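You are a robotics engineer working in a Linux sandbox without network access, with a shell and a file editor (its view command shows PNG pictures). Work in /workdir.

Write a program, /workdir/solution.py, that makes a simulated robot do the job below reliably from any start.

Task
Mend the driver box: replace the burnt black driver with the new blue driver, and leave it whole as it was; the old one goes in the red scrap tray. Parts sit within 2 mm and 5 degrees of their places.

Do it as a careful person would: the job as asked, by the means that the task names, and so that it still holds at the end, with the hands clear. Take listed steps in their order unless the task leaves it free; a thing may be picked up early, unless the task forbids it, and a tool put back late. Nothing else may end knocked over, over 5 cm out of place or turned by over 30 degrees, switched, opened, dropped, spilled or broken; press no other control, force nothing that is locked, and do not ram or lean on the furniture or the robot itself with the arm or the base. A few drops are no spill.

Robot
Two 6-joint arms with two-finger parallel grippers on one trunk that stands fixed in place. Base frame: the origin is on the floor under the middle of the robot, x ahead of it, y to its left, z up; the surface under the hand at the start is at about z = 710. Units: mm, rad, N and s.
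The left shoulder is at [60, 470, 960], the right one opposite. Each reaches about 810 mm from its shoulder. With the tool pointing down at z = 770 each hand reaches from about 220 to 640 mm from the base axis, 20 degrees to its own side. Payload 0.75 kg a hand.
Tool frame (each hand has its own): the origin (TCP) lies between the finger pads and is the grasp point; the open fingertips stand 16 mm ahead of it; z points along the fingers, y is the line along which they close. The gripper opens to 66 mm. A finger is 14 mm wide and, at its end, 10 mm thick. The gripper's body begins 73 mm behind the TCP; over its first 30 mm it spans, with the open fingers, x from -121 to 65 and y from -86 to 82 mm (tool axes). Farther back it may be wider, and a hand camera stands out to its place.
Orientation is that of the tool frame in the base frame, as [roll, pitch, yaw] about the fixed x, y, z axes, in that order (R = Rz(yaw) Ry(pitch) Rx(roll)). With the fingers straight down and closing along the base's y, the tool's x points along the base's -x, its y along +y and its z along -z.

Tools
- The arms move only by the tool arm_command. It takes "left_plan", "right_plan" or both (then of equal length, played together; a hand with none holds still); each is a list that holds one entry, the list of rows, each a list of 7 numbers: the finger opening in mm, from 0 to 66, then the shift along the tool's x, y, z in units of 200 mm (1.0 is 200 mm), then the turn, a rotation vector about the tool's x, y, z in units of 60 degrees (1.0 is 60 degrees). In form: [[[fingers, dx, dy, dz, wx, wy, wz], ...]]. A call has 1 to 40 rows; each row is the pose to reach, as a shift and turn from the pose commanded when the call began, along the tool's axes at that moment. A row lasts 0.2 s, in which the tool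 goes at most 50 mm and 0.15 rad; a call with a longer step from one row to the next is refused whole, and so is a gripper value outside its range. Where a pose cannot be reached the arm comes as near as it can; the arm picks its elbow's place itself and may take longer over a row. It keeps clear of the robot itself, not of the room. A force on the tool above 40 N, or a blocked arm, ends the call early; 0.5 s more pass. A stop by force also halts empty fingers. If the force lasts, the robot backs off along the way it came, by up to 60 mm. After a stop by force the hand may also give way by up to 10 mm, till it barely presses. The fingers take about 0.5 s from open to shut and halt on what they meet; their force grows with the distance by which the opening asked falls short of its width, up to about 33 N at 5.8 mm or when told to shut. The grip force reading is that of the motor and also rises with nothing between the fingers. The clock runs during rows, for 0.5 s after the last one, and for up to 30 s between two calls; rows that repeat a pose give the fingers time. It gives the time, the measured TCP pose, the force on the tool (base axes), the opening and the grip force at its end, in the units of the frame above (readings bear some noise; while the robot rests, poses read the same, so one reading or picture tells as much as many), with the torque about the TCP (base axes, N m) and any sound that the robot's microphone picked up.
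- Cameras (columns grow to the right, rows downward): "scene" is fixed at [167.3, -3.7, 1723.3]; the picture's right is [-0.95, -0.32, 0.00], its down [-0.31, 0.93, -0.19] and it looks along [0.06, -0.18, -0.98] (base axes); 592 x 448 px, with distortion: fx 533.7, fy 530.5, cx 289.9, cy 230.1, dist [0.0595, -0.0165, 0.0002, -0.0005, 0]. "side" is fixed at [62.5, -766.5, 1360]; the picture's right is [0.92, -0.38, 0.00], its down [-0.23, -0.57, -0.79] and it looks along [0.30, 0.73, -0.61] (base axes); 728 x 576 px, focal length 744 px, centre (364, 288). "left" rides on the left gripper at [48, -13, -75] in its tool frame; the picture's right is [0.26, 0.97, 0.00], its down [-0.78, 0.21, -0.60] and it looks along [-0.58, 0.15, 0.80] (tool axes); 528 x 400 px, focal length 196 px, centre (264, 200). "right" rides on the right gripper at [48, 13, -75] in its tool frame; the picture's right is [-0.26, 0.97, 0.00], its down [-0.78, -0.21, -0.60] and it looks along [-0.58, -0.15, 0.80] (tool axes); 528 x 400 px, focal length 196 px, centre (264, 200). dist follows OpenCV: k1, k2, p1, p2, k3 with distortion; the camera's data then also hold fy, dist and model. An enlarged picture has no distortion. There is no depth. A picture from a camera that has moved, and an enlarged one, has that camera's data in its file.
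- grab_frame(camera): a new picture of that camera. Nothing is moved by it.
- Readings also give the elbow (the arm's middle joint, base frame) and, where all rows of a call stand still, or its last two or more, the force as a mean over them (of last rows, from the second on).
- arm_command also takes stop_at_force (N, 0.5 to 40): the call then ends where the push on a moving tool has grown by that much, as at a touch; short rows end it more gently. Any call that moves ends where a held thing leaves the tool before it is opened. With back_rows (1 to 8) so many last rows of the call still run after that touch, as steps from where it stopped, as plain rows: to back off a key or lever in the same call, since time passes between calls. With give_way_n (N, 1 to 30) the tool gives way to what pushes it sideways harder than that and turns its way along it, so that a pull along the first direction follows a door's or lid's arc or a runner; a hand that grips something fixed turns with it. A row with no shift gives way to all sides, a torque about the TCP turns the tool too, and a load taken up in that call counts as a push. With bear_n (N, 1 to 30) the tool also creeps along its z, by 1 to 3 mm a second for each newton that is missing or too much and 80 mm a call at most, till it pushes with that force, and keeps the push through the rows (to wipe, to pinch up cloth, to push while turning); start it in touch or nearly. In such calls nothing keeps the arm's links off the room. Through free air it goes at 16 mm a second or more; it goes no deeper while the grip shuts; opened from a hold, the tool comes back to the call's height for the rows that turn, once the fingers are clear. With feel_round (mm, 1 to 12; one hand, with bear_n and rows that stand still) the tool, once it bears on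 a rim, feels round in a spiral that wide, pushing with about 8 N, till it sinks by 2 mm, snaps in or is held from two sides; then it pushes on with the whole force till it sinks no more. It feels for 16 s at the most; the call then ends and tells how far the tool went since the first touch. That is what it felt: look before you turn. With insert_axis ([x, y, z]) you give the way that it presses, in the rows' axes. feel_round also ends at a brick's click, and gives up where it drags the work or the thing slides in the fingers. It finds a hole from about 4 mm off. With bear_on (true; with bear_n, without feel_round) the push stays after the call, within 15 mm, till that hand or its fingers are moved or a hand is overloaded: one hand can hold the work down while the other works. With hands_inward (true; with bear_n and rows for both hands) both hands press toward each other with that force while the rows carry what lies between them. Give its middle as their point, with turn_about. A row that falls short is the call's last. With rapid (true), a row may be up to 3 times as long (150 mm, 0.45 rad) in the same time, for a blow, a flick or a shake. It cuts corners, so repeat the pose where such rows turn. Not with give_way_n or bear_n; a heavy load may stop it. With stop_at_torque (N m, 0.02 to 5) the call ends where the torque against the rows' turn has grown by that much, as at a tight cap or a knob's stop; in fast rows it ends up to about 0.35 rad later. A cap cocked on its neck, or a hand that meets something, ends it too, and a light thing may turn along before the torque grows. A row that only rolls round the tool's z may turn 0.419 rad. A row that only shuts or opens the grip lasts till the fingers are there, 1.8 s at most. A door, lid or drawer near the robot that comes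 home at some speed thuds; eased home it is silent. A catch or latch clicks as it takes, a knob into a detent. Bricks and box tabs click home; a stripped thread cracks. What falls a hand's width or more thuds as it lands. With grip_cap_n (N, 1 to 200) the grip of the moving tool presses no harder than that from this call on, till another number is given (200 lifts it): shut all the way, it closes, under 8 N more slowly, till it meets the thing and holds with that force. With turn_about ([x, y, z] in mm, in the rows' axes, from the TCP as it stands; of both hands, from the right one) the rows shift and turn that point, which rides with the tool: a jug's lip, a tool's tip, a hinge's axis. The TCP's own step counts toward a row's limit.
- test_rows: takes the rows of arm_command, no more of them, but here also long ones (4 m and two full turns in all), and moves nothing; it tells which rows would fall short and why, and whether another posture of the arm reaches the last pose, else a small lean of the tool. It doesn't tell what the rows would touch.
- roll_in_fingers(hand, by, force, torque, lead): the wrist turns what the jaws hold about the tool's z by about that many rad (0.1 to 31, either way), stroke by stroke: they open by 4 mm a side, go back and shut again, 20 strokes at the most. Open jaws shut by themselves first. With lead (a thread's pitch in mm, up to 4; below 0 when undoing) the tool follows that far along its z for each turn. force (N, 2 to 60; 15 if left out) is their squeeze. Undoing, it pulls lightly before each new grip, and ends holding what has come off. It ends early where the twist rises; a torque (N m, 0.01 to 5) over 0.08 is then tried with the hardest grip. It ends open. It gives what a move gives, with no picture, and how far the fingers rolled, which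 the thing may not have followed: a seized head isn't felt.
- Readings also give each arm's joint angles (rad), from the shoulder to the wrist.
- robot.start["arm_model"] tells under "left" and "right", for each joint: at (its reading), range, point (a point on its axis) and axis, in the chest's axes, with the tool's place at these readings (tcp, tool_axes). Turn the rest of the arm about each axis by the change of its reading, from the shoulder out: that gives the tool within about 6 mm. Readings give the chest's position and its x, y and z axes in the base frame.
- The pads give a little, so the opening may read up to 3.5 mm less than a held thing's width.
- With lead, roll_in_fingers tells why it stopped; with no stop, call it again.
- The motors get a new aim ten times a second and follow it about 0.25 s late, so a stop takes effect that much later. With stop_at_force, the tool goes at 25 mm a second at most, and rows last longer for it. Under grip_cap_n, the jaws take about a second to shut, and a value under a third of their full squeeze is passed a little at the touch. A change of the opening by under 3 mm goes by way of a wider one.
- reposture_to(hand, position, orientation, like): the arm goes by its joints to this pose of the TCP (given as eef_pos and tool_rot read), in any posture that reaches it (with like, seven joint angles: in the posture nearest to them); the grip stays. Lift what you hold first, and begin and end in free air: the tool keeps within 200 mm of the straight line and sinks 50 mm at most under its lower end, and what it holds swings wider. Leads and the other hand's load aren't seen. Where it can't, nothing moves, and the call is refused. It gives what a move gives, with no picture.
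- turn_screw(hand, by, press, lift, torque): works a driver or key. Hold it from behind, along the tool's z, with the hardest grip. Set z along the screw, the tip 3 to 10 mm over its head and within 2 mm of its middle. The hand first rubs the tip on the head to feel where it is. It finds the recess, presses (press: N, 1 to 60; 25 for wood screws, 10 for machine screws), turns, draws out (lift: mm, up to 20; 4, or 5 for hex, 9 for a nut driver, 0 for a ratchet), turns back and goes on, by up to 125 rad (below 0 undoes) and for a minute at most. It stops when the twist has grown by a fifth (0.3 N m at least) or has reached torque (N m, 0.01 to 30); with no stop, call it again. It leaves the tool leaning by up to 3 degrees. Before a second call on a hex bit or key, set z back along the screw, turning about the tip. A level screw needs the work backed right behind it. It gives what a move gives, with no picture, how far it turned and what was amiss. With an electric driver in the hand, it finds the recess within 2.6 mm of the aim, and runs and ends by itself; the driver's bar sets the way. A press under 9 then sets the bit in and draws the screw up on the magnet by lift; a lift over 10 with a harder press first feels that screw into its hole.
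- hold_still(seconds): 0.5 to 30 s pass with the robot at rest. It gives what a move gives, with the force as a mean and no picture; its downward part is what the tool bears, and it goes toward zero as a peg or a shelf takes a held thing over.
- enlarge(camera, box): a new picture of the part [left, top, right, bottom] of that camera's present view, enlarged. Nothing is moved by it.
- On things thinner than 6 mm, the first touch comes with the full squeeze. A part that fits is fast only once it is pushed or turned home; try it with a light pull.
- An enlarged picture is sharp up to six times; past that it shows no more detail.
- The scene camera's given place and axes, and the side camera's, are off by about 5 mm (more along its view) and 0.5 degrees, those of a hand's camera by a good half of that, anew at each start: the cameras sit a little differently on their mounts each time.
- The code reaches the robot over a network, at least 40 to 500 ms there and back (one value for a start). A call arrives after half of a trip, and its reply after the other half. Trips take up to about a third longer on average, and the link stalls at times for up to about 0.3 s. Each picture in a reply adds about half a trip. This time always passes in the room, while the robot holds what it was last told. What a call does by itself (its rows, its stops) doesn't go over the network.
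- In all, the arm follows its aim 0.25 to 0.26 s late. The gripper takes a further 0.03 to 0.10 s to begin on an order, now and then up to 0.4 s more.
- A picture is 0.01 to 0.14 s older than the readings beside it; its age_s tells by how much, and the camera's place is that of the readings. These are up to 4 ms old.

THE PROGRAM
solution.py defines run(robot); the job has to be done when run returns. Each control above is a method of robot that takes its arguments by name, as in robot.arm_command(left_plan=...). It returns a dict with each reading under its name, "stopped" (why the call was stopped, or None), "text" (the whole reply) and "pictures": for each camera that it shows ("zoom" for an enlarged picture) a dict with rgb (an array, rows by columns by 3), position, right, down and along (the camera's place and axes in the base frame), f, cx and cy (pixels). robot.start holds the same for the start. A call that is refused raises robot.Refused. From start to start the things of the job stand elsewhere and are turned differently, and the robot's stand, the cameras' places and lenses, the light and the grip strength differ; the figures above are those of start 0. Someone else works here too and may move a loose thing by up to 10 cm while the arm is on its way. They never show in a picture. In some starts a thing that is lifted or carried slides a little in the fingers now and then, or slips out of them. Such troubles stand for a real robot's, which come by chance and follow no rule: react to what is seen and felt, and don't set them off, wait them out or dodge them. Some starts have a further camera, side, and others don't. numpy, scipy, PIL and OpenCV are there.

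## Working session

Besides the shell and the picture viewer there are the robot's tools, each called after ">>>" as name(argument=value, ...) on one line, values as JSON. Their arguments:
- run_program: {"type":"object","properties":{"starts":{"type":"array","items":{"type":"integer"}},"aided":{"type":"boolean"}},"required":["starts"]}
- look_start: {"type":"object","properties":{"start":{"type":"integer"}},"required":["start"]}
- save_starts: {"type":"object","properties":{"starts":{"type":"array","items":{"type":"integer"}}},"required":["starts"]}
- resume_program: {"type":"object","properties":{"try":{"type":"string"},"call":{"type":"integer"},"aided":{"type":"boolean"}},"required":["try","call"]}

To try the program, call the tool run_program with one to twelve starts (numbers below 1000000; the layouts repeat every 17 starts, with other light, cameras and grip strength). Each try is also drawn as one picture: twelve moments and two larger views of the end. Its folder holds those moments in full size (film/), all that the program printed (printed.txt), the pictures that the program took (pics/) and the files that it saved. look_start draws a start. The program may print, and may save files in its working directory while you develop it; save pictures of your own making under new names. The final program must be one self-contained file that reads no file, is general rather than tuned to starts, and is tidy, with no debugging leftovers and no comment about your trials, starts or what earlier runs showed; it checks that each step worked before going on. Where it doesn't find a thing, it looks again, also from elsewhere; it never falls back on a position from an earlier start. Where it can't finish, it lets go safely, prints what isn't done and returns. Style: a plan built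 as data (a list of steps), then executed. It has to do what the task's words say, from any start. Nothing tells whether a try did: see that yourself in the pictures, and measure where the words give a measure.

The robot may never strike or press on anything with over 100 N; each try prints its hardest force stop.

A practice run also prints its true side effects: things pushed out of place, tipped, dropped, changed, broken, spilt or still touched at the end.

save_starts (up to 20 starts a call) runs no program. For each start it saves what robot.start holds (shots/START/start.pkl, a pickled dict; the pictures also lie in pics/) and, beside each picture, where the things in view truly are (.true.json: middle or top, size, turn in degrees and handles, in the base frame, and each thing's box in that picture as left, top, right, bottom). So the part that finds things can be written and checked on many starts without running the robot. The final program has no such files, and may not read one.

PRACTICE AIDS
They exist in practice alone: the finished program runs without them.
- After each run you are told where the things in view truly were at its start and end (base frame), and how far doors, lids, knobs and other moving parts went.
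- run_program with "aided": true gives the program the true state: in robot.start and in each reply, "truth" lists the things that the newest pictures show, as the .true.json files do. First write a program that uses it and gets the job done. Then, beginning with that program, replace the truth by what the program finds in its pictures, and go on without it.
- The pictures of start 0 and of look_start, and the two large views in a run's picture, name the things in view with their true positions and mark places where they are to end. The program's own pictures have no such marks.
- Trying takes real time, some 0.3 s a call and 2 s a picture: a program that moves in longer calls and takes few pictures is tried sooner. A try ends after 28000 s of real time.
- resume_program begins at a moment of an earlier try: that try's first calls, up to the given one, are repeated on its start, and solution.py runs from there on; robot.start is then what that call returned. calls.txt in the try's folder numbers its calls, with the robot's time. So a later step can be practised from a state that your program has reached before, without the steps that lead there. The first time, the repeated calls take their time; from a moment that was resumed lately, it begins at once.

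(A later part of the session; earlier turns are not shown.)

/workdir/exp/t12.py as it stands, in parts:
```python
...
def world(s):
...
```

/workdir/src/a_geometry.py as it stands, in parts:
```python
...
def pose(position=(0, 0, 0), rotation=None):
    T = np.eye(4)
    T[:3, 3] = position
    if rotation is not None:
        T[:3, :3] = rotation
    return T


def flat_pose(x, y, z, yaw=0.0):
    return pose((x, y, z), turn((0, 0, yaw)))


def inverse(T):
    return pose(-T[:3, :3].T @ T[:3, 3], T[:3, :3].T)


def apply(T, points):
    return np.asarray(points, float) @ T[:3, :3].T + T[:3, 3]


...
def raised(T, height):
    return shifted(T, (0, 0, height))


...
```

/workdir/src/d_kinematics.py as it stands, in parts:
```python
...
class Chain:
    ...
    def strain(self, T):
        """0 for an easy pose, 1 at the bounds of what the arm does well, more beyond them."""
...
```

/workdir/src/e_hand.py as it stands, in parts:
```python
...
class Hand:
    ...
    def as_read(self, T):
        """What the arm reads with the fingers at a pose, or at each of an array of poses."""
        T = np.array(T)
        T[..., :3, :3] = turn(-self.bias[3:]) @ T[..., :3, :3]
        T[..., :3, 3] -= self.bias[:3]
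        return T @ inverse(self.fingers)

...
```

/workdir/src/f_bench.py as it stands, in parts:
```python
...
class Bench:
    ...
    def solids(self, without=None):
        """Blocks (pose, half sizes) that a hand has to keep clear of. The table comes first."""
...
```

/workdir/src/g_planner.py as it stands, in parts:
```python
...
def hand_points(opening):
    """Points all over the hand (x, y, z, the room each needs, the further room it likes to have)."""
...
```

```bash
cd /workdir; cat src/f_bench.py src/g_planner.py exp/dev.py exp/ld.py exp/t11.py exp/t12.py
```

```text
# ---------------------------------------------------------------- what is known of the bench

Grasp = namedtuple("Grasp", "pose width opening cost firm")


def grasp_pose(pad, heading, tilt):
    """The fingers' pose that has the place 5 mm behind their tips at the point pad."""
    return pose(pad, pointing_down(heading, tilt)) @ pose((0, 0, -11))


def driver_grasps():
    """By the heat sink from above, or by the board from below. Those across the fins are firm enough to plug."""
    grasps = []
    for quarter, degrees in product(range(4), range(-60, 61, 5)):
        heading, tilt, lengthwise = quarter * np.pi / 2, np.radians(degrees), quarter % 2
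        height = 11.4 + lengthwise + 5 * np.cos(tilt) + 5.5 * abs(np.sin(tilt))
        cost = (degrees / 35) ** 2 + 0.3 * lengthwise
        for shy in (0.0, 3.5) if abs(degrees) > 30 else (0.0,):
            pad = (SINK_MIDDLE, 0, height) - shy * np.sign(tilt) * turn((0, 0, heading))[:, 0]
            firm = not lengthwise and not shy and abs(degrees) <= 35
            grasps.append(Grasp(grasp_pose(pad, heading, tilt), 12.9 + lengthwise, 28.0, cost + shy / 5, firm))
        if degrees % 10 == 0:
            below = grasp_pose((0, 0, 9.0), heading, np.pi + tilt)
            grasps.append(Grasp(below, 18.0 + 6 * lengthwise, 36.0, cost + 2, False))
    return grasps


def hood_grasps():
    return [Grasp(grasp_pose((0, 0, 23), heading, np.radians(degrees)), 48.0, OPEN, (degrees / 35) ** 2, True)
            for heading in (np.pi / 2, -np.pi / 2) for degrees in range(-40, 41, 5)]


class Part:
    """A thing that gets carried. It is plugged into the box, lies loose at a pose, is held, or is lost."""

    def __init__(self, name, shape, colours, grasps, rests):
        self.name, self.shape, self.colours, self.grasps, self.rests = name, shape, colours, grasps, rests
        self.home = None
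        self.plugged = False
        self.pose = None
        self.last_place = None
        self.hand = self.grasp = self.hold = None


def solid(T, x0, x1, y0, y1, z0, z1):
    low, high = np.array([x0, y0, z0], float), np.array([x1, y1, z1], float)
    return T @ pose((low + high) / 2), (high - low) / 2


def tray_solids(T, x, y, height):
    walls = [solid(T, s * x - 5, s * x + 5, -y, y, -20, height) for s in (-1, 1)]
    return walls + [solid(T, -x, x, s * y - 5, s * y + 5, -20, height) for s in (-1, 1)] + [solid(T, -x, x, -y, y, 0, 4)]


class Bench:
    def __init__(self):
        self.box = self.scrap_tray = self.spares_tray = self.leaflet = None
        self.slots = ("unknown",) * 4
        self.table = np.zeros((0, 2))
        driver_rests = [UPRIGHT] + LYING + PROPPED + [UPSIDE_DOWN]
        self.hood = Part("hood", HOOD, (DARK,), hood_grasps(), [UPRIGHT])
        self.burnt = Part("burnt driver", BURNT_DRIVER, (DARK, YELLOW), driver_grasps(), driver_rests)
        self.spare = Part("new driver", NEW_DRIVER, (BLUE, RED, YELLOW), driver_grasps(), driver_rests)
        self.parts = (self.hood, self.burnt, self.spare)
        self.hood.home, self.hood.plugged = np.eye(4), True

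    def pose_of(self, part):
        if part.hand:
            return part.hand.pose @ part.hold
        return self.box @ part.home if part.plugged else part.pose

    def support(self, point):
        """The height of the surface under a point."""
        for T, half, z in ((self.box, (55, 100), BOARD_Z), (self.scrap_tray, (48, 53), TABLE_Z + 4),
                           (self.spares_tray, (38, 43), TABLE_Z + 4)):
            if T is not None and np.all(np.abs(apply(inverse(T), point)[:2]) < half):
                return z
        return TABLE_Z

    def known_parts(self, without):
        return [(p, self.pose_of(p)) for p in self.parts if p is not without and self.pose_of(p) is not None]

    def bodies(self, without=None):
        """Shapes with their poses, for telling what hides what in a picture. The box comes first."""
        bodies = [(box_shape(self.slots), self.box)] + [(p.shape, T) for p, T in self.known_parts(without)]
        return bodies + ([(LEAFLET, self.leaflet)] if self.leaflet is not None else [])

    def solids(self, without=None):
        """Blocks (pose, half sizes) that a hand has to keep clear of. The table comes first."""
        solids = [solid(np.eye(4), -500, 1500, -999, 999, 0, TABLE_Z), solid(np.eye(4), -500, 185, -999, 999, 0, 835)]
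        if self.box is None:
            return solids
        solids += [solid(self.box, -56, 56, -101, 101, -42, 0), solid(self.box, -21, 44, -81, 81, 0, 11.5)]
        solids += [solid(self.box, -12, 12, y - 9, y + 9, 0, 28) for y, driver in zip(SLOTS, self.slots) if driver]
        for part, T in self.known_parts(without):
            if not part.hand:
                solids.append((T @ pose(part.shape.middle), np.ptp(part.shape.corners, axis=0) / 2 + 2))
        for T, sizes in ((self.scrap_tray, (48, 53, 26)), (self.spares_tray, (38, 43, 9.5))):
            solids += tray_solids(T, *sizes) if T is not None else []
        if self.leaflet is not None:
            solids.append(solid(self.leaflet @ pose(rotation=turn((0, LEAFLET_LEAN, 0))), -10, 200, -222, 222, 0, 310))
        return solids


# ---------------------------------------------------------------- choosing hands, grasps and ways

Carry = namedtuple("Carry", "hand grasp place final")
HOVER = 30.0
REGRASP_COST = 4.0


@lru_cache
def hand_points(opening):
    """Points all over the hand (x, y, z, the room each needs, the further room it likes to have)."""
    points = []
    for back, side in product((0, 4, 9, 15, 22, 30, 40, 50, 60), (-1, 1)):
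        xs = np.linspace(-5 - 0.4 * back, 5 + 0.19 * back + max(0.0, 0.4 * (back - 35)), 3)
        points += [(x, side * (opening / 2 + y), 16 - back) for x in xs for y in (0.1 * back, 1.7 + 0.46 * back)]
    points += product((-38, 26), np.linspace(-84, 84, 7), (-72, -95))
    points += [(x, y, z) for x, z in ((42, -80), (56, -74), (63, -85)) for y in (-20, 0, 20)]
    points += [(x, y, z) for x, z in ((-70, -105), (-110, -90), (-121, -106), (-78, -135)) for y in (-22, 0, 22)]
    points += product((-35, 35), (-40, 40), (-135, -180, -225))
    points = np.array(points, np.float32)
    back = np.minimum(16 - points[:, 2:], 110)
    return np.hstack([points, 0.5 + 0.06 * back, 2.5 + 0.15 * back])


def part_points(part, T=np.eye(4), room=3.0):
    """The same for the outline of a part at a pose."""
    spans = [np.linspace(a, b, int((b - a) / 25) + 2) for a, b in zip(part.shape.corners[0], part.shape.corners[-1])]
    points = apply(T, list(product(*spans)))
    return np.hstack([points, np.full((len(points), 2), (room, 12.0))])


def room_left(poses, points, solids):
    """For each pose: below 0 if the points would hit a solid, 1 if they have all the room they like."""
    poses, points = np.asarray(poses, np.float32), np.asarray(points, np.float32)
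    extent = np.linalg.norm(points[:, :3], axis=1).max() + 25
    least = np.ones(len(poses), np.float32)
    for T, half in solids:
        local = inverse(T).astype(np.float32) @ poses
        near = np.flatnonzero(((np.abs(local[:, :3, 3]) - half).max(1) < extent) & (least >= 0))
        for batch in np.array_split(near, len(near) // 2000 + 1):
            gaps = np.abs(local[batch, :3, :3] @ points[:, :3].T + local[batch, :3, 3:]) - np.float32(half)[:, None]
            least[batch] = np.minimum(least[batch], ((gaps.max(1) - points[:, 3]) / points[:, 4]).min(1, initial=1))
    return least


def efforts(hand, poses, opening, solids):
    """How hard each pose of the fingers is to take up from above; infinite if it can't be."""
    cost = np.full(len(poses), np.inf)
    able = np.flatnonzero(poses[:, 2, 2] < -0.45)
    if len(able):
        reads = hand.as_read(poses[able])
        strain = np.maximum(hand.chain.strain(reads), hand.chain.strain(raised(reads, HOVER)))
        able, strain = able[strain <= 1], strain[strain <= 1]
        room = room_left(poses[able], hand_points(opening), solids)
        cost[able] = np.where(room < 0, np.inf, 2 * strain ** 2 + 2 * (1 - room) ** 2 + 1 + poses[able, 2, 2])
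    return cost


def grasp_efforts(hand, places, grasps, solids):
    """The efforts of holding a part at each place (rows) with each grasp (columns)."""
    costs = np.empty((len(places), len(grasps)))
    for opening in {grasp.opening for grasp in grasps}:
        columns = [k for k, grasp in enumerate(grasps) if grasp.opening == opening]
        poses = np.array(places)[:, None] @ np.array([grasps[k].pose for k in columns])
        costs[:, columns] = efforts(hand, poses.reshape(-1, 4, 4), opening, solids).reshape(len(places), -1)
    return costs


def free_places(bench, part, rests=(UPRIGHT,), most=20):
    """Poses for a part on free spots of the table near the box."""
    spots = bench.table[np.argsort(np.linalg.norm(bench.table - bench.box[:2, 3], axis=1))]
    poses = np.array([[flat_pose(x, y, TABLE_Z, yaw) for yaw in np.radians(range(0, 360, 30))] for x, y in spots])
    if not len(poses):
        return []
    room = room_left(poses.reshape(-1, 4, 4), part_points(part, room=15.0), bench.solids(part)[1:])
    free = room.reshape(len(spots), -1) >= 0
    if part is bench.hood:
        for end in (-55, 55):
            ends = (poses @ (0, end, 0, 1))[..., None, :2]
            free &= np.linalg.norm(ends - spots, axis=-1).min(-1) < 25
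    free[np.cumsum(free.any(1)) > most] = False
    return [T @ rest for T in poses[free] for rest in rests]


def plan_carry(bench, hands, part, goals, goal_costs=0.0, plug=False):
    """The first carry of the cheapest way to bring a part to one of the goals, with stops to change the grip."""
    solids, start = bench.solids(part), bench.pose_of(part)
    grasps = part.grasps + ([part.grasp._replace(pose=inverse(part.hold))] if part.hand else [])
    own, weak = np.array([g.cost for g in grasps]), np.where([g.firm for g in grasps], 0, np.inf)

    def table(places):
        return np.array([grasp_efforts(hand, places, grasps, solids) for hand in hands])

    if part.hand:
        take = np.full((len(hands), len(grasps)), np.inf)
        take[hands.index(part.hand), -1] = 0
    else:
        take = table([start])[:, 0] + own + (weak if part.plugged else 0)
    finish = table(goals) + np.reshape(goal_costs, (-1, 1)) + (weak + own if plug else 0)
    places, onward = list(goals), finish
    if (take + finish.min(1)).min() > REGRASP_COST + 1 and np.isfinite(take).any():
        stops = free_places(bench, part, [UPRIGHT] if start[2, 2] > 0.7 else part.rests[:5], 24)
        if stops:
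            at_stops = table(stops)
            places += stops
            for _ in range(3):
                from_stop = (at_stops + own + onward.min(1)[:, None]).min((0, 2))
                onward = np.concatenate([finish, at_stops + from_stop[:, None] + REGRASP_COST], 1)
    total = take[:, None] + onward
    if not np.isfinite(total.min()):
        raise Trouble(f"no hand can carry the {part.name} from where it is")
    h, p, g = np.unravel_index(total.argmin(), total.shape)
    return Carry(hands[h], grasps[g], places[p], p < len(goals))


def plan_lookout(bench, hands, point, distance, facing=None):
    """A hand and a pose from which its camera has a point in the free part of its picture."""
    angles = list(product(np.radians(range(-180, 180, 15)), np.radians(range(-20, 50, 10))))
    costs, choices = [], []
    for hand in hands:
        eye = apply(inverse(hand.fingers), hand.camera.eye)
        seen = eye + distance * (0.9 * hand.camera.axes[2] - 0.42 * hand.camera.axes[1])
        poses = np.array([pose(point, pointing_down(*pair)) @ pose(-seen) for pair in angles])
        askew = 0 if facing is None else 3 * (1 - np.cos(np.array(angles)[:, 0] - facing))
        turning = 0.1 * np.abs(hand.chain.joints(hand.as_read(poses)) - hand.joints).max(1)
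        costs += list(efforts(hand, poses, OPEN, bench.solids()) + askew + turning + 3 * (1 + poses[:, 2, 2]))
        choices += [(hand, T) for T in poses]
    if not np.isfinite(min(costs)):
        raise Trouble("no hand can get a view of the place")
    return choices[int(np.argmin(costs))]


def plan_way(bench, hand, goal, load=None):
    """Poses that lead the fingers up from where they are, over all things and down to a goal."""
    points = hand_points(round(hand.width))
    if load:
        points = np.vstack([points, part_points(load, load.hold)])
    solids, ends, ways = bench.solids(load), (hand.pose, goal), []
    for level, pull_in in product((BOARD_Z + 55, BOARD_Z + 110, BOARD_Z + 190), (0, 70, 150)):
        tops = [raised(T, max(0.0, level - apply(T, points[:, :3])[:, 2].min())) for T in ends]
        knots = [hand.chain.joints(hand.as_read(T)) for T in tops]
        if pull_in:
            inward = [hand.chain.shoulder[:2] - T[:2, 3] for T in tops]
            near = [shifted(T, (*(pull_in * way / length(way)), 0)) for T, way in zip(tops, inward)]
            knots[1:1] = [hand.chain.joints(hand.as_read(T)) for T in near]
        way = [ends[0], tops[0]]
        for a, b in zip(knots, knots[1:]):
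            count = int(np.ceil(np.abs((b - a) * (4.5, 4.5, 3.5, 2, 2, 1.1)).max() / 0.26)) + 1
            way += [hand.as_seen(hand.chain.forward(q)[0]) for q in np.linspace(a, b, count + 1)[1:-1]]
        way += [tops[1], goal]
        dense = np.array([T for A, B in zip(way, way[1:]) for T in between(A, B, 12.0, 0.1)])
        apart = np.min([np.abs(dense - T)[:, :3] @ (60, 60, 60, 1) for T in ends], axis=0).max(1)
        room = room_left(dense[apart > 20], points, solids).min(initial=1)
        ways.append((min(room, 0.4), -len(ways), way[1:]))
        if room >= 0.4:
            break
    room, _, way = max(ways, key=lambda entry: entry[:2])
    if room < -0.3:
        raise Trouble(f"the {hand.side} hand has no free way")
    return way


import pickle
np.set_printoptions(precision=2,suppress=True,linewidth=200)
LOG=[]
class Spy:
    def __init__(s,r): s.r=r; s.start=r.start; s.Refused=r.Refused; s.last=r.start; s.truth=r.start.get('truth'); LOG.append(('start',None,dict(r.start)))
    def __getattr__(s,k):
        f=getattr(s.r,k)
        def g(**kw):
            o=f(**kw); LOG.append((k,kw,dict(o))); s.last=o
            if 'truth' in o: s.truth=o['truth']
            if 'time_s' in o and 'right_eef_pos' in o: s.read=o
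            return o
        return g
def note(tag,**kw): LOG.append(('note',tag,kw))
def dump(): pickle.dump(LOG,open('log.pkl','wb'))
def thing(r,name): return [t for t in r.truth if t['name']==name and 'centre' in t]
def tw(t): return '[%5.2f %5.2f %5.2f | %5.2f %5.2f %5.2f]'%(*t[:3],*np.degrees(t[3:]))
def down(yaw,tilt=0): return turn([0,0,np.radians(yaw)])@DOWN@turn([0,np.radians(-tilt),0])
import pickle,time,glob,sys
for f in sorted(glob.glob('src/[a-z]_*.py'))+['exp/dev.py']: exec(open(f).read())
_s=open('exp/pm.py').read(); exec(_s[_s.index('def draw'):])
exec(open('exp/ld.py').read())
import json
ims=[]
def tru(s):
    T={}
    for f in glob.glob(f'shots/{s}/pics/*.true.json')+glob.glob(f'shots/{s+17}/pics/*.true.json'):
        for t in json.load(open(f))['things']:
            if 'centre' in t and not(t['name']=='blue driver' and t['centre'][2]>750): T[t['name']]=t
    return T
for s in (0,1,2,4,6,7,9,10,11,13,15,16):
    L=pickle.load(open(f'runs/011_start{s}/log.pkl','rb')); V=[]; t=tru(s); Tb=flat_pose(*t['stepper driver box']['centre'][:2],752)
    for i,(a,tag,k) in enumerate(L):
        if a=='note' and tag in('look','scene'):
            v=View(list(L[i-1][2]['pictures'].values())[0]); v.tcp=None
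            if tag=='look': v.tcp=k['reading']@pose((3.7,0,-1.5)); v.screens=[(finger_screen(k['w']),v.tcp)]
            V.append(v)
    print('start',s); R=[]
    for v in V:
        t0=time.time()
        c=find_pattern(BOX_PATTERN,[v],752,(420,0),(250,350),np.radians(np.arange(-180,180,6)),count=2,cell=6)
        t1=time.time()
        fs=[fit_shape(CLOSED_BOX,T,[v],(16,12,8,5,3,2),[15]*3+[.08]*3) for sc,T in c]
        print('  ',' | '.join('%.2f %s yaw %4.0f fit %.2f n %3d'%(sc,np.round(T[:2,3]-Tb[:2,3]),np.degrees(yaw_of(T)),f.share,f.count) for (sc,T),f in zip(c,fs)),tw(twist_between(Tb,fs[0].pose)),'' if v.tcp is None else np.round(apply(Tb@inverse(fs[0].pose),v.tcp[:3,3])-v.tcp[:3,3]),'%.1f %.1f'%(t1-t0,time.time()-t1))
exec(open('exp/ld.py').read())
import json
def tru(s):
    T={}
    for f in glob.glob(f'shots/{s}/pics/*.true.json')+glob.glob(f'shots/{s+17}/pics/*.true.json')+glob.glob(f'shots/{s+34}/pics/*.true.json'):
        for t in json.load(open(f))['things']:
            if 'centre' in t and not(t['name']=='blue driver' and t['centre'][2]>750): T[t['name']]=t
    return T
class R: pass
def world(s):
    t=tru(s); r=R(); r.start=pickle.load(open(f'shots/{s}/start.pkl','rb')); H=[Hand(r,k) for k in ('left','right')]; B=Bench()
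    P=lambda n,z:flat_pose(*t[n]['centre'][:2],z,np.radians(t[n]['yaw']+90))
    B.box=P('stepper driver box',752); B.scrap_tray=P('red scrap tray',710); B.spares_tray=P('green spares tray',710)
    B.leaflet=P('leaflet',710)@pose((-96,0,0)) if 'leaflet' in t else flat_pose(t['blue driver']['centre'][0]+50,0,710)
    B.spare.pose=P('blue driver',t['blue driver']['foot_top_z'][0])
    if s%17==6: B.spare.pose=flat_pose(548,242,710,np.radians(92))@LYING[0]
    bx,by=B.box[:2,3]; B.table=np.array([(x,y) for x in np.arange(220,620,35.) for y in np.arange(-455,456,35.) if x>bx-165 and abs(y-by+40)<365])
    return B,H,t
def desc(c): 
    T=c.place@c.grasp.pose; g=c.grasp.pose
    return '%s head %4.0f tilt %3.0f firm %d -> %s yaw %4.0f up %.1f final %d'%(c.hand.side[0],np.degrees(np.arctan2(g[1,1],g[0,1]))-90,np.degrees(np.arcsin(g[2,0])),c.grasp.firm,np.round(c.place[:2,3]),np.degrees(yaw_of(c.place)),c.place[2,2],c.final)
if __name__=='__main__':
  for s in range(17):
    B,H,t=world(s); t0=time.time(); print('start',s,'leaflet' in t)
    def do(p,goals,costs=0,plug=False):
        for i in range(4):
            try: c=plan_carry(B,H,p,goals,costs,plug)
            except Trouble as e: print('   ',e); return
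            print('   ',p.name[:5],desc(c)); p.plugged=False; p.pose=c.place
            if c.final: return
    g=free_places(B,B.hood,most=60); d=np.array([length(T[:2,3]-B.spare.pose[:2,3]) for T in g]); 
    do(B.hood,g,np.maximum(0,190-d)/40+np.array([length(T[:2,3]-B.box[:2,3])/300+max(0,170-abs(T[1,3]))/100 for T in g]))
    B.slots=('good',None,'good','good'); B.burnt.home=B.spare.home=pose((0,-19,3)); B.burnt.plugged=True
    do(B.burnt,[B.scrap_tray@flat_pose(x,y,4,a) for x in (-12,0,12) for y in (-15,0,15) for a in np.radians(range(0,360,30))])
    do(B.spare,[B.box@B.spare.home],0,True); B.spare.plugged=True
    do(B.hood,[B.box,B.box@flat_pose(0,0,0,np.pi)],0,True); print('    %.1fs'%(time.time()-t0))
```

```bash
cd /workdir; ls shots/7/pics shots/6/pics shots/23/pics shots/40/pics; ls runs | tail -20; sed -n '/^def draw/,$p' exp/pm.py; cat mont.py
```

```text
shots/23/pics:
000_left.json
000_left.png
000_left.true.json
000_right.json
000_right.png
000_right.true.json
000_scene.json
000_scene.png
000_scene.true.json
000_side.json
000_side.png
000_side.true.json

shots/40/pics:
000_left.json
000_left.png
000_left.true.json
000_right.json
000_right.png
000_right.true.json
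000_scene.json
000_scene.png
000_scene.true.json
000_side.json
000_side.png
000_side.true.json

shots/6/pics:
000_left.json
000_left.png
000_left.true.json
000_right.json
000_right.png
000_right.true.json
000_scene.json
000_scene.png
000_scene.true.json
000_side.json
000_side.png
000_side.true.json

shots/7/pics:
000_left.json
000_left.png
000_left.true.json
000_right.json
000_right.png
000_right.true.json
000_scene.json
000_scene.png
000_scene.true.json
000_side.json
000_side.png
000_side.true.json
004_start4
004_start6
005_start7
006_start7
007_start14
008_start7
009_start14
010_start14
011_start0
011_start1
011_start10
011_start11
011_start13
011_start15
011_start16
011_start2
011_start4
011_start6
011_start7
011_start9
def draw(view,bodies,which=0,scale=2,reach=1.0,gamma=.65):
    im=cv2.resize((255*(np.clip(view.rgb,0,255)/255)**gamma).astype(np.uint8),None,fx=scale,fy=scale,interpolation=cv2.INTER_CUBIC)
    for k,(shape,T) in enumerate(bodies):
        if which is not None and k!=which: continue
        e=visible_edges(shape,T,view,[b for j,b in enumerate(bodies) if j!=k])
        if not len(e.index): continue
        m=match_edges(shape,T,e,reach); err,dep=edge_errors(apply(T,shape.points[m.index]),m)
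        good=set(m.index[np.abs(err)<np.maximum(.9,.25*view.focal[0]/dep)])
        for i,u in zip(e.index,view.project(apply(T,shape.points[e.index]))[0]):
            cv2.circle(im,tuple(np.round((u*scale-.5)*8).astype(int)),9,(0,255,255) if i in good else (255,0,255),-1,cv2.LINE_AA,3)
    return im
def save(ims,nc,path='/tmp/m.png',w=None):
    if w: ims=[cv2.resize(i,(w,int(i.shape[0]*w/i.shape[1])),interpolation=cv2.INTER_AREA) for i in ims]
    H=max(i.shape[0] for i in ims); W=max(i.shape[1] for i in ims)
    M=np.zeros((H*((len(ims)+nc-1)//nc),W*nc,3),np.uint8)
    for k,i in enumerate(ims): M[k//nc*H:k//nc*H+i.shape[0],k%nc*W:k%nc*W+i.shape[1]]=i
    cv2.imwrite(path,M[...,::-1])
import sys
from PIL import Image
out=sys.argv[1]; nc=int(sys.argv[2]); w=int(sys.argv[3]); fs=sys.argv[4:]
ims=[Image.open(f).convert('RGB') for f in fs]
ims=[i.resize((w,int(i.height*w/i.width)),Image.LANCZOS) for i in ims]
h=max(i.height for i in ims)
M=Image.new('RGB',(w*nc,h*((len(ims)+nc-1)//nc)))
for k,i in enumerate(ims): M.paste(i,((k%nc)*w,(k//nc)*h))
M.save(out)
```

View /workdir/start0/pics/000_side.png

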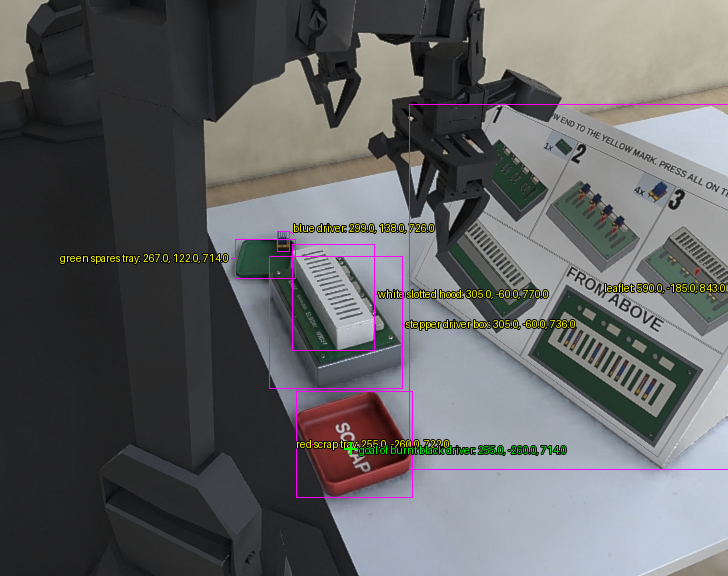

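```bash
cd /workdir; python mont.py /tmp/m.png 3 600 shots/7/pics/000_side.png shots/7/pics/000_scene.png shots/7/pics/000_right.png shots/6/pics/000_side.png shots/23/pics/000_scene.png shots/40/pics/000_side.png; python - <<'E'
import json,glob
for s in (6,23,40,57,74,7,24):
    T={}
    for f in glob.glob(f'shots/{s}/pics/*.true.json'):
        for t in json.load(open(f))['things']:
            if 'centre' in t: T[t['name']+str(t['centre'])]=t
    print(s)
    for k,t in T.items(): print('   ',{a:b for a,b in t.items() if a not in('box',)})
E
```

```text
6
    {'name': 'blue driver', 'centre': [455.0, 97.0, 768.0], 'size': [18.0, 24.0, 25.0], 'yaw': -90.0, 'tilt': 0, 'foot_top_z': [755.0, 780.0]}
    {'name': 'blue driver', 'centre': [455.0, 59.0, 768.0], 'size': [18.0, 24.0, 25.0], 'yaw': -90.0, 'tilt': 0, 'foot_top_z': [755.0, 780.0]}
    {'name': 'blue driver', 'centre': [548.0, 242.0, 718.0], 'size': [18.0, 24.0, 25.0], 'yaw': 2.0, 'tilt': 100, 'foot_top_z': [708.0, 729.0]}
    {'name': 'blue driver', 'centre': [455.0, -17.0, 768.0], 'size': [18.0, 24.0, 25.0], 'yaw': -90.0, 'tilt': 0, 'foot_top_z': [755.0, 780.0]}
    {'name': 'white slotted hood', 'centre': [455.0, 40.0, 770.0], 'size': [170.0, 48.0, 35.0], 'yaw': -90.0, 'tilt': 0, 'foot_top_z': [752.0, 787.0]}
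    {'name': 'burnt black driver', 'centre': [455.0, 21.0, 768.0], 'size': [18.0, 24.0, 25.0], 'yaw': -90.0, 'tilt': 0, 'foot_top_z': [755.0, 780.0]}
    {'name': 'green spares tray', 'centre': [479.0, 246.0, 714.0], 'size': [90.0, 80.0, 9.0], 'yaw': -70.0, 'tilt': 0, 'foot_top_z': [710.0, 719.0]}
    {'name': 'red scrap tray', 'centre': [405.0, -160.0, 722.0], 'size': [110.0, 100.0, 25.0], 'yaw': -90.0, 'tilt': 0, 'foot_top_z': [710.0, 735.0]}
    {'name': 'stepper driver box', 'centre': [455.0, 40.0, 736.0], 'size': [200.0, 110.0, 53.0], 'yaw': -90.0, 'tilt': 0, 'foot_top_z': [710.0, 763.0]}
23
    {'name': 'blue driver', 'centre': [455.0, 97.0, 768.0], 'size': [18.0, 24.0, 25.0], 'yaw': -90.0, 'tilt': 0, 'foot_top_z': [755.0, 780.0]}
    {'name': 'blue driver', 'centre': [455.0, 59.0, 768.0], 'size': [18.0, 24.0, 25.0], 'yaw': -90.0, 'tilt': 0, 'foot_top_z': [755.0, 780.0]}
    {'name': 'blue driver', 'centre': [548.0, 242.0, 718.0], 'size': [18.0, 24.0, 25.0], 'yaw': 2.0, 'tilt': 100, 'foot_top_z': [708.0, 729.0]}
    {'name': 'blue driver', 'centre': [455.0, -17.0, 768.0], 'size': [18.0, 24.0, 25.0], 'yaw': -90.0, 'tilt': 0, 'foot_top_z': [755.0, 780.0]}
    {'name': 'white slotted hood', 'centre': [455.0, 40.0, 770.0], 'size': [170.0, 48.0, 35.0], 'yaw': -90.0, 'tilt': 0, 'foot_top_z': [752.0, 787.0]}
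    {'name': 'burnt black driver', 'centre': [455.0, 21.0, 768.0], 'size': [18.0, 24.0, 25.0], 'yaw': -90.0, 'tilt': 0, 'foot_top_z': [755.0, 780.0]}
    {'name': 'red scrap tray', 'centre': [405.0, -160.0, 722.0], 'size': [110.0, 100.0, 25.0], 'yaw': -90.0, 'tilt': 0, 'foot_top_z': [710.0, 735.0]}
    {'name': 'green spares tray', 'centre': [479.0, 246.0, 714.0], 'size': [90.0, 80.0, 9.0], 'yaw': -70.0, 'tilt': 0, 'foot_top_z': [710.0, 719.0]}
    {'name': 'stepper driver box', 'centre': [455.0, 40.0, 736.0], 'size': [200.0, 110.0, 53.0], 'yaw': -90.0, 'tilt': 0, 'foot_top_z': [710.0, 763.0]}
40
    {'name': 'blue driver', 'centre': [455.0, 97.0, 768.0], 'size': [18.0, 24.0, 25.0], 'yaw': -90.0, 'tilt': 0, 'foot_top_z': [755.0, 780.0]}
    {'name': 'blue driver', 'centre': [455.0, 59.0, 768.0], 'size': [18.0, 24.0, 25.0], 'yaw': -90.0, 'tilt': 0, 'foot_top_z': [755.0, 780.0]}
    {'name': 'blue driver', 'centre': [548.0, 242.0, 718.0], 'size': [18.0, 24.0, 25.0], 'yaw': 2.0, 'tilt': 100, 'foot_top_z': [708.0, 729.0]}
    {'name': 'blue driver', 'centre': [455.0, -17.0, 768.0], 'size': [18.0, 24.0, 25.0], 'yaw': -90.0, 'tilt': 0, 'foot_top_z': [755.0, 780.0]}
    {'name': 'white slotted hood', 'centre': [455.0, 40.0, 770.0], 'size': [170.0, 48.0, 35.0], 'yaw': -90.0, 'tilt': 0, 'foot_top_z': [752.0, 787.0]}
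    {'name': 'burnt black driver', 'centre': [455.0, 21.0, 768.0], 'size': [18.0, 24.0, 25.0], 'yaw': -90.0, 'tilt': 0, 'foot_top_z': [755.0, 780.0]}
    {'name': 'red scrap tray', 'centre': [405.0, -160.0, 722.0], 'size': [110.0, 100.0, 25.0], 'yaw': -90.0, 'tilt': 0, 'foot_top_z': [710.0, 735.0]}
    {'name': 'stepper driver box', 'centre': [455.0, 40.0, 736.0], 'size': [200.0, 110.0, 53.0], 'yaw': -90.0, 'tilt': 0, 'foot_top_z': [710.0, 763.0]}
    {'name': 'green spares tray', 'centre': [479.0, 246.0, 714.0], 'size': [90.0, 80.0, 9.0], 'yaw': -70.0, 'tilt': 0, 'foot_top_z': [710.0, 719.0]}
57
    {'name': 'blue driver', 'centre': [455.0, 97.0, 768.0], 'size': [18.0, 24.0, 25.0], 'yaw': -90.0, 'tilt': 0, 'foot_top_z': [755.0, 780.0]}
    {'name': 'blue driver', 'centre': [455.0, 59.0, 768.0], 'size': [18.0, 24.0, 25.0], 'yaw': -90.0, 'tilt': 0, 'foot_top_z': [755.0, 780.0]}
    {'name': 'blue driver', 'centre': [548.0, 242.0, 718.0], 'size': [18.0, 24.0, 25.0], 'yaw': 2.0, 'tilt': 100, 'foot_top_z': [708.0, 729.0]}
    {'name': 'blue driver', 'centre': [455.0, -17.0, 768.0], 'size': [18.0, 24.0, 25.0], 'yaw': -90.0, 'tilt': 0, 'foot_top_z': [755.0, 780.0]}
    {'name': 'white slotted hood', 'centre': [455.0, 40.0, 770.0], 'size': [170.0, 48.0, 35.0], 'yaw': -90.0, 'tilt': 0, 'foot_top_z': [752.0, 787.0]}
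    {'name': 'burnt black driver', 'centre': [455.0, 21.0, 768.0], 'size': [18.0, 24.0, 25.0], 'yaw': -90.0, 'tilt': 0, 'foot_top_z': [755.0, 780.0]}
    {'name': 'green spares tray', 'centre': [479.0, 246.0, 714.0], 'size': [90.0, 80.0, 9.0], 'yaw': -70.0, 'tilt': 0, 'foot_top_z': [710.0, 719.0]}
    {'name': 'red scrap tray', 'centre': [405.0, -160.0, 722.0], 'size': [110.0, 100.0, 25.0], 'yaw': -90.0, 'tilt': 0, 'foot_top_z': [710.0, 735.0]}
    {'name': 'stepper driver box', 'centre': [455.0, 40.0, 736.0], 'size': [200.0, 110.0, 53.0], 'yaw': -90.0, 'tilt': 0, 'foot_top_z': [710.0, 763.0]}
74
    {'name': 'blue driver', 'centre': [455.0, 97.0, 768.0], 'size': [18.0, 24.0, 25.0], 'yaw': -90.0, 'tilt': 0, 'foot_top_z': [755.0, 780.0]}
    {'name': 'blue driver', 'centre': [455.0, 59.0, 768.0], 'size': [18.0, 24.0, 25.0], 'yaw': -90.0, 'tilt': 0, 'foot_top_z': [755.0, 780.0]}
    {'name': 'blue driver', 'centre': [548.0, 242.0, 718.0], 'size': [18.0, 24.0, 25.0], 'yaw': 2.0, 'tilt': 100, 'foot_top_z': [708.0, 729.0]}
    {'name': 'blue driver', 'centre': [455.0, -17.0, 768.0], 'size': [18.0, 24.0, 25.0], 'yaw': -90.0, 'tilt': 0, 'foot_top_z': [755.0, 780.0]}
    {'name': 'white slotted hood', 'centre': [455.0, 40.0, 770.0], 'size': [170.0, 48.0, 35.0], 'yaw': -90.0, 'tilt': 0, 'foot_top_z': [752.0, 787.0]}
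    {'name': 'burnt black driver', 'centre': [455.0, 21.0, 768.0], 'size': [18.0, 24.0, 25.0], 'yaw': -90.0, 'tilt': 0, 'foot_top_z': [755.0, 780.0]}
    {'name': 'red scrap tray', 'centre': [405.0, -160.0, 722.0], 'size': [110.0, 100.0, 25.0], 'yaw': -90.0, 'tilt': 0, 'foot_top_z': [710.0, 735.0]}
    {'name': 'stepper driver box', 'centre': [455.0, 40.0, 736.0], 'size': [200.0, 110.0, 53.0], 'yaw': -90.0, 'tilt': 0, 'foot_top_z': [710.0, 763.0]}
    {'name': 'green spares tray', 'centre': [479.0, 246.0, 714.0], 'size': [90.0, 80.0, 9.0], 'yaw': -70.0, 'tilt': 0, 'foot_top_z': [710.0, 719.0]}
7
    {'name': 'blue driver', 'centre': [405.0, -3.0, 768.0], 'size': [18.0, 24.0, 25.0], 'yaw': -90.0, 'tilt': 0, 'foot_top_z': [755.0, 780.0]}
    {'name': 'blue driver', 'centre': [405.0, -41.0, 768.0], 'size': [18.0, 24.0, 25.0], 'yaw': -90.0, 'tilt': 0, 'foot_top_z': [755.0, 780.0]}
    {'name': 'blue driver', 'centre': [491.0, -83.0, 722.0], 'size': [18.0, 24.0, 25.0], 'yaw': 146.0, 'tilt': 0, 'foot_top_z': [710.0, 735.0]}
    {'name': 'blue driver', 'centre': [405.0, -117.0, 768.0], 'size': [18.0, 24.0, 25.0], 'yaw': -90.0, 'tilt': 0, 'foot_top_z': [755.0, 780.0]}
    {'name': 'white slotted hood', 'centre': [405.0, -60.0, 770.0], 'size': [170.0, 48.0, 35.0], 'yaw': -90.0, 'tilt': 0, 'foot_top_z': [752.0, 787.0]}
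    {'name': 'burnt black driver', 'centre': [405.0, -79.0, 768.0], 'size': [18.0, 24.0, 25.0], 'yaw': -90.0, 'tilt': 0, 'foot_top_z': [755.0, 780.0]}
    {'name': 'green spares tray', 'centre': [355.0, 130.0, 714.0], 'size': [90.0, 80.0, 9.0], 'yaw': -90.0, 'tilt': 0, 'foot_top_z': [710.0, 719.0]}
    {'name': 'red scrap tray', 'centre': [355.0, -260.0, 722.0], 'size': [110.0, 100.0, 25.0], 'yaw': -90.0, 'tilt': 0, 'foot_top_z': [710.0, 735.0]}
    {'name': 'stepper driver box', 'centre': [405.0, -60.0, 736.0], 'size': [200.0, 110.0, 53.0], 'yaw': -90.0, 'tilt': 0, 'foot_top_z': [710.0, 763.0]}
    {'name': 'leaflet', 'centre': [631.0, -68.0, 843.0], 'size': [420.0, 193.0, 265.0], 'yaw': -89.0, 'tilt': 0, 'foot_top_z': [710.0, 975.0]}
24
    {'name': 'blue driver', 'centre': [405.0, -3.0, 768.0], 'size': [18.0, 24.0, 25.0], 'yaw': -90.0, 'tilt': 0, 'foot_top_z': [755.0, 780.0]}
    {'name': 'blue driver', 'centre': [405.0, -41.0, 768.0], 'size': [18.0, 24.0, 25.0], 'yaw': -90.0, 'tilt': 0, 'foot_top_z': [755.0, 780.0]}
    {'name': 'blue driver', 'centre': [491.0, -83.0, 722.0], 'size': [18.0, 24.0, 25.0], 'yaw': 146.0, 'tilt': 0, 'foot_top_z': [710.0, 735.0]}
    {'name': 'blue driver', 'centre': [405.0, -117.0, 768.0], 'size': [18.0, 24.0, 25.0], 'yaw': -90.0, 'tilt': 0, 'foot_top_z': [755.0, 780.0]}
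    {'name': 'white slotted hood', 'centre': [405.0, -60.0, 770.0], 'size': [170.0, 48.0, 35.0], 'yaw': -90.0, 'tilt': 0, 'foot_top_z': [752.0, 787.0]}
    {'name': 'burnt black driver', 'centre': [405.0, -79.0, 768.0], 'size': [18.0, 24.0, 25.0], 'yaw': -90.0, 'tilt': 0, 'foot_top_z': [755.0, 780.0]}
    {'name': 'red scrap tray', 'centre': [355.0, -260.0, 722.0], 'size': [110.0, 100.0, 25.0], 'yaw': -90.0, 'tilt': 0, 'foot_top_z': [710.0, 735.0]}
    {'name': 'green spares tray', 'centre': [355.0, 130.0, 714.0], 'size': [90.0, 80.0, 9.0], 'yaw': -90.0, 'tilt': 0, 'foot_top_z': [710.0, 719.0]}
    {'name': 'stepper driver box', 'centre': [405.0, -60.0, 736.0], 'size': [200.0, 110.0, 53.0], 'yaw': -90.0, 'tilt': 0, 'foot_top_z': [710.0, 763.0]}
    {'name': 'leaflet', 'centre': [631.0, -68.0, 843.0], 'size': [420.0, 193.0, 265.0], 'yaw': -89.0, 'tilt': 0, 'foot_top_z': [710.0, 975.0]}
```

View /tmp/m.png

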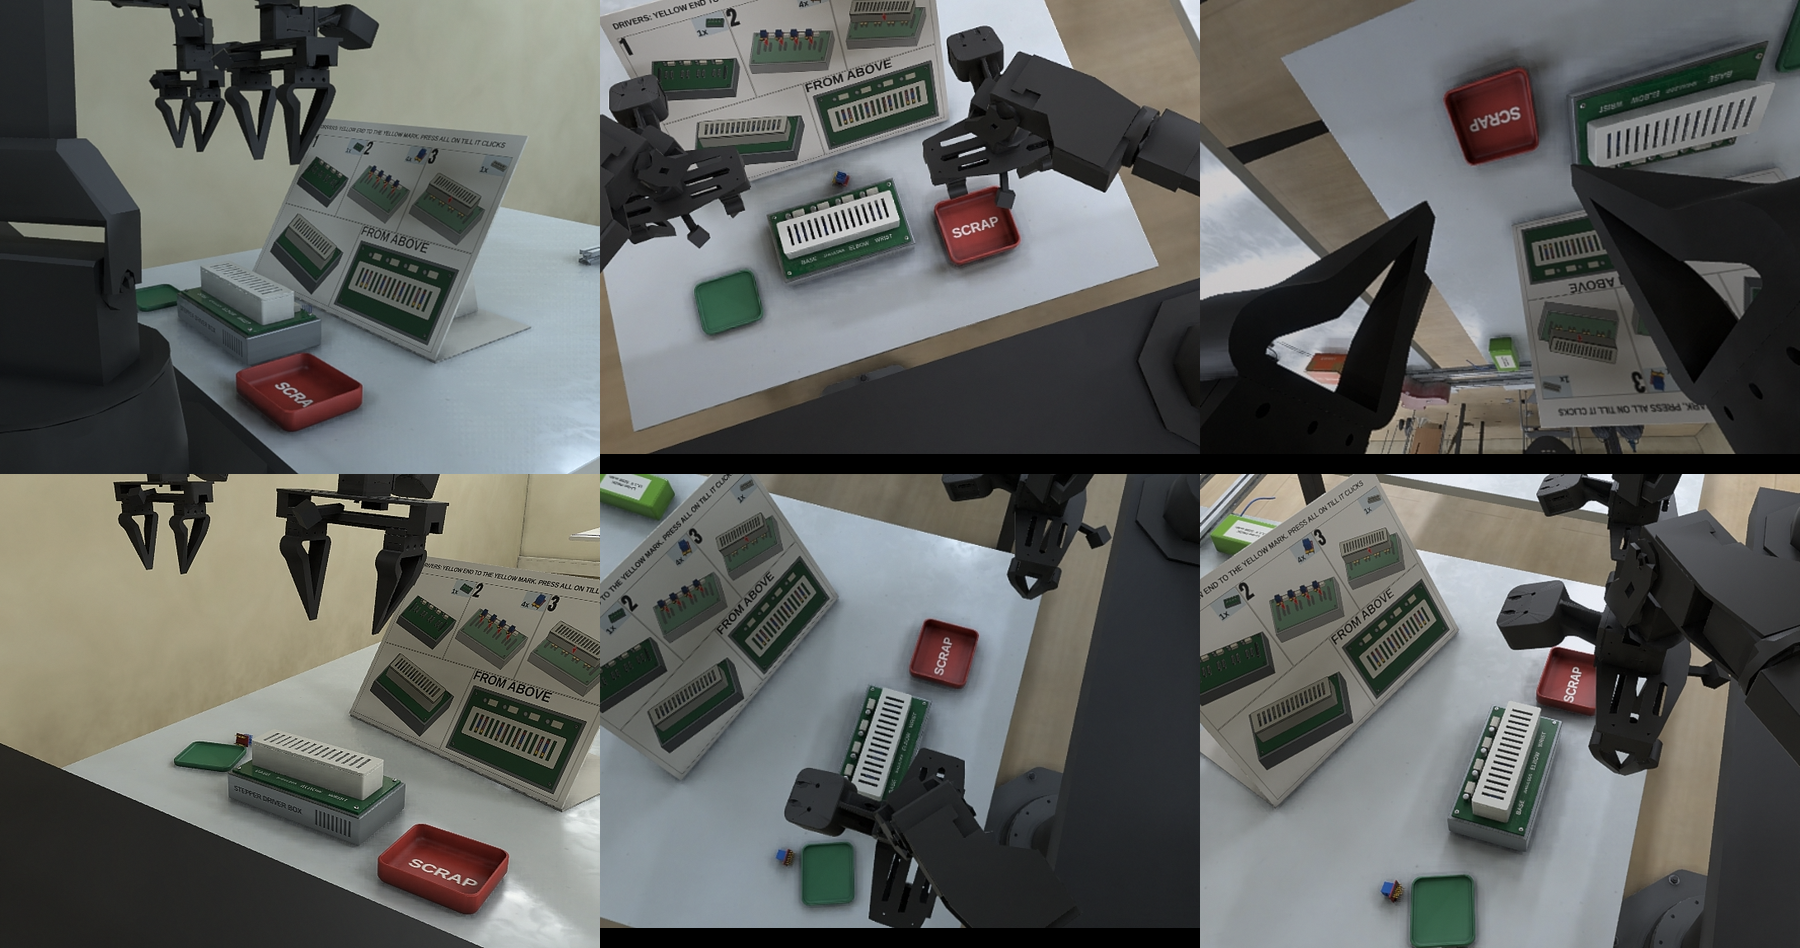

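```bash
cd /workdir; sed -i "s/else flat_pose(t\['blue driver'\]\['centre'\]\[0\]+50,0,710)/else (flat_pose(610,-30,710,-.15) if s%17==6 else flat_pose(t['blue driver']['centre'][0]+50,0,710))/" exp/t12.py; cat > exp/t13.py <<'E'
src=open('exp/t12.py').read(); exec(src[:src.index("if __name__")])
B,H,t=world(7); B.hood.plugged=False; B.hood.pose=flat_pose(300,200,710); B.slots=('good',None,'good','good')
p=B.spare; sol=B.solids(p); rows=[]
for h in H:
  for g in p.grasps:
    T=(p.pose@g.pose)[None]
    if T[0,2,2]>-.45: continue
    st=max(h.chain.strain(h.as_read(T))[0],h.chain.strain(raised(h.as_read(T),30))[0])
    pts=hand_points(g.opening); r=[]
    for k,(S,half) in enumerate(sol):
        loc=apply(inverse(S)@T[0],pts[:,:3]); gap=(np.abs(loc)-half).max(1); i=((gap-pts[:,3])/pts[:,4]).argmin(); r.append(((gap[i]-pts[i,3])/pts[i,4],k,gap[i],pts[i,:3]))
    r.sort(key=lambda a:a[0])
    if st<1.2: rows.append((r[0][0],h.side,round(np.degrees(np.arctan2(-T[0,1,0],-T[0,0,0]))),round(np.degrees(np.arcsin(g.pose[2,0]))),round(st,2),g.firm,[(round(a[0],2),a[1],round(a[2],1),a[3]) for a in r[:2]]))
rows.sort(key=lambda a:-a[0])
for r in rows[:14]: print(r)
E
python exp/t13.py
```

```text
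(np.float64(-0.007593542534514037), 'right', 146, -5, np.float64(0.81), False, [(np.float64(-0.01), 2, np.float64(2.2), array([-17. ,  29.5, -14. ], dtype=float32)), (np.float64(0.09), 18, np.float64(7.1), array([ 26., -84., -72.], dtype=float32))])
(np.float64(-0.21780977449320363), 'right', -34, -5, np.float64(0.68), False, [(np.float64(-0.22), 18, np.float64(2.9), array([-110.,   22.,  -90.], dtype=float32)), (np.float64(-0.0), 2, np.float64(2.3), array([ 10.7, -29.5, -14. ], dtype=float32))])
(np.float64(-0.24547153144474368), 'right', -34, -10, np.float64(0.61), False, [(np.float64(-0.25), 2, np.float64(0.6), array([ 10.7, -29.5, -14. ], dtype=float32)), (np.float64(0.2), 3, np.float64(5.5), array([ 20.5, -38.7, -34. ], dtype=float32))])
(np.float64(-0.2714285646166153), 'right', 146, 0, np.float64(0.72), False, [(np.float64(-0.27), 2, np.float64(0.4), array([-17. ,  29.5, -14. ], dtype=float32)), (np.float64(0.24), 3, np.float64(4.9), array([-21. ,  34.1, -24. ], dtype=float32))])
(np.float64(-0.31419670967179236), 'right', 146, -10, np.float64(0.91), False, [(np.float64(-0.31), 18, np.float64(0.8), array([ 26., -84., -72.], dtype=float32)), (np.float64(0.22), 2, np.float64(3.9), array([-17. ,  29.5, -14. ], dtype=float32))])
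(np.float64(-0.41428570747375815), 'right', -124, 0, np.float64(1.05), True, [(np.float64(-0.41), 2, np.float64(-0.6), array([-17. , -29.5, -14. ], dtype=float32)), (np.float64(-0.36), 18, np.float64(0.1), array([ 26.,  84., -72.], dtype=float32))])
(np.float64(-0.43092143588028214), 'right', 146, 5, np.float64(0.65), False, [(np.float64(-0.43), 2, np.float64(-0.7), array([-17. ,  29.5, -14. ], dtype=float32)), (np.float64(-0.05), 3, np.float64(2.5), array([-21. ,  34.1, -24. ], dtype=float32))])
(np.float64(-0.4737215724621454), 'right', -34, -15, np.float64(0.55), False, [(np.float64(-0.47), 2, np.float64(-1.0), array([ 10.7, -29.5, -14. ], dtype=float32)), (np.float64(-0.02), 3, np.float64(3.3), array([ 20.5, -38.7, -34. ], dtype=float32))])
(np.float64(-0.49533840788972683), 'right', 56, -5, np.float64(0.47), True, [(np.float64(-0.5), 2, np.float64(-1.2), array([ 10.7,  29.5, -14. ], dtype=float32)), (np.float64(-0.41), 18, np.float64(-0.7), array([-38., -84., -72.], dtype=float32))])
(np.float64(-0.573778578737425), 'right', -124, 5, np.float64(1.0), True, [(np.float64(-0.57), 2, np.float64(-1.7), array([-17. , -29.5, -14. ], dtype=float32)), (np.float64(-0.37), 3, np.float64(-0.3), array([-21. , -34.1, -24. ], dtype=float32))])
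(np.float64(-0.6083911218139073), 'right', 56, -10, np.float64(0.14), True, [(np.float64(-0.61), 2, np.float64(-2.0), array([ 10.7,  29.5, -14. ], dtype=float32)), (np.float64(-0.14), 3, np.float64(1.7), array([ 14.6,  34.1, -24. ], dtype=float32))])
(np.float64(-0.621817343588539), 'right', 146, 10, np.float64(0.58), False, [(np.float64(-0.62), 2, np.float64(-2.1), array([-17. ,  29.5, -14. ], dtype=float32)), (np.float64(-0.32), 3, np.float64(0.2), array([-21. ,  34.1, -24. ], dtype=float32))])
(np.float64(-0.6527611726324395), 'right', -124, -5, np.float64(1.07), True, [(np.float64(-0.65), 18, np.float64(-4.5), array([ 26.,  84., -72.], dtype=float32)), (np.float64(-0.15), 2, np.float64(1.2), array([-17. , -29.5, -14. ], dtype=float32))])
(np.float64(-0.6868235678271049), 'right', -34, -20, np.float64(0.51), False, [(np.float64(-0.69), 2, np.float64(-2.5), array([ 10.7, -29.5, -14. ], dtype=float32)), (np.float64(-0.27), 3, np.float64(0.8), array([ 20.5, -38.7, -34. ], dtype=float32))])
```

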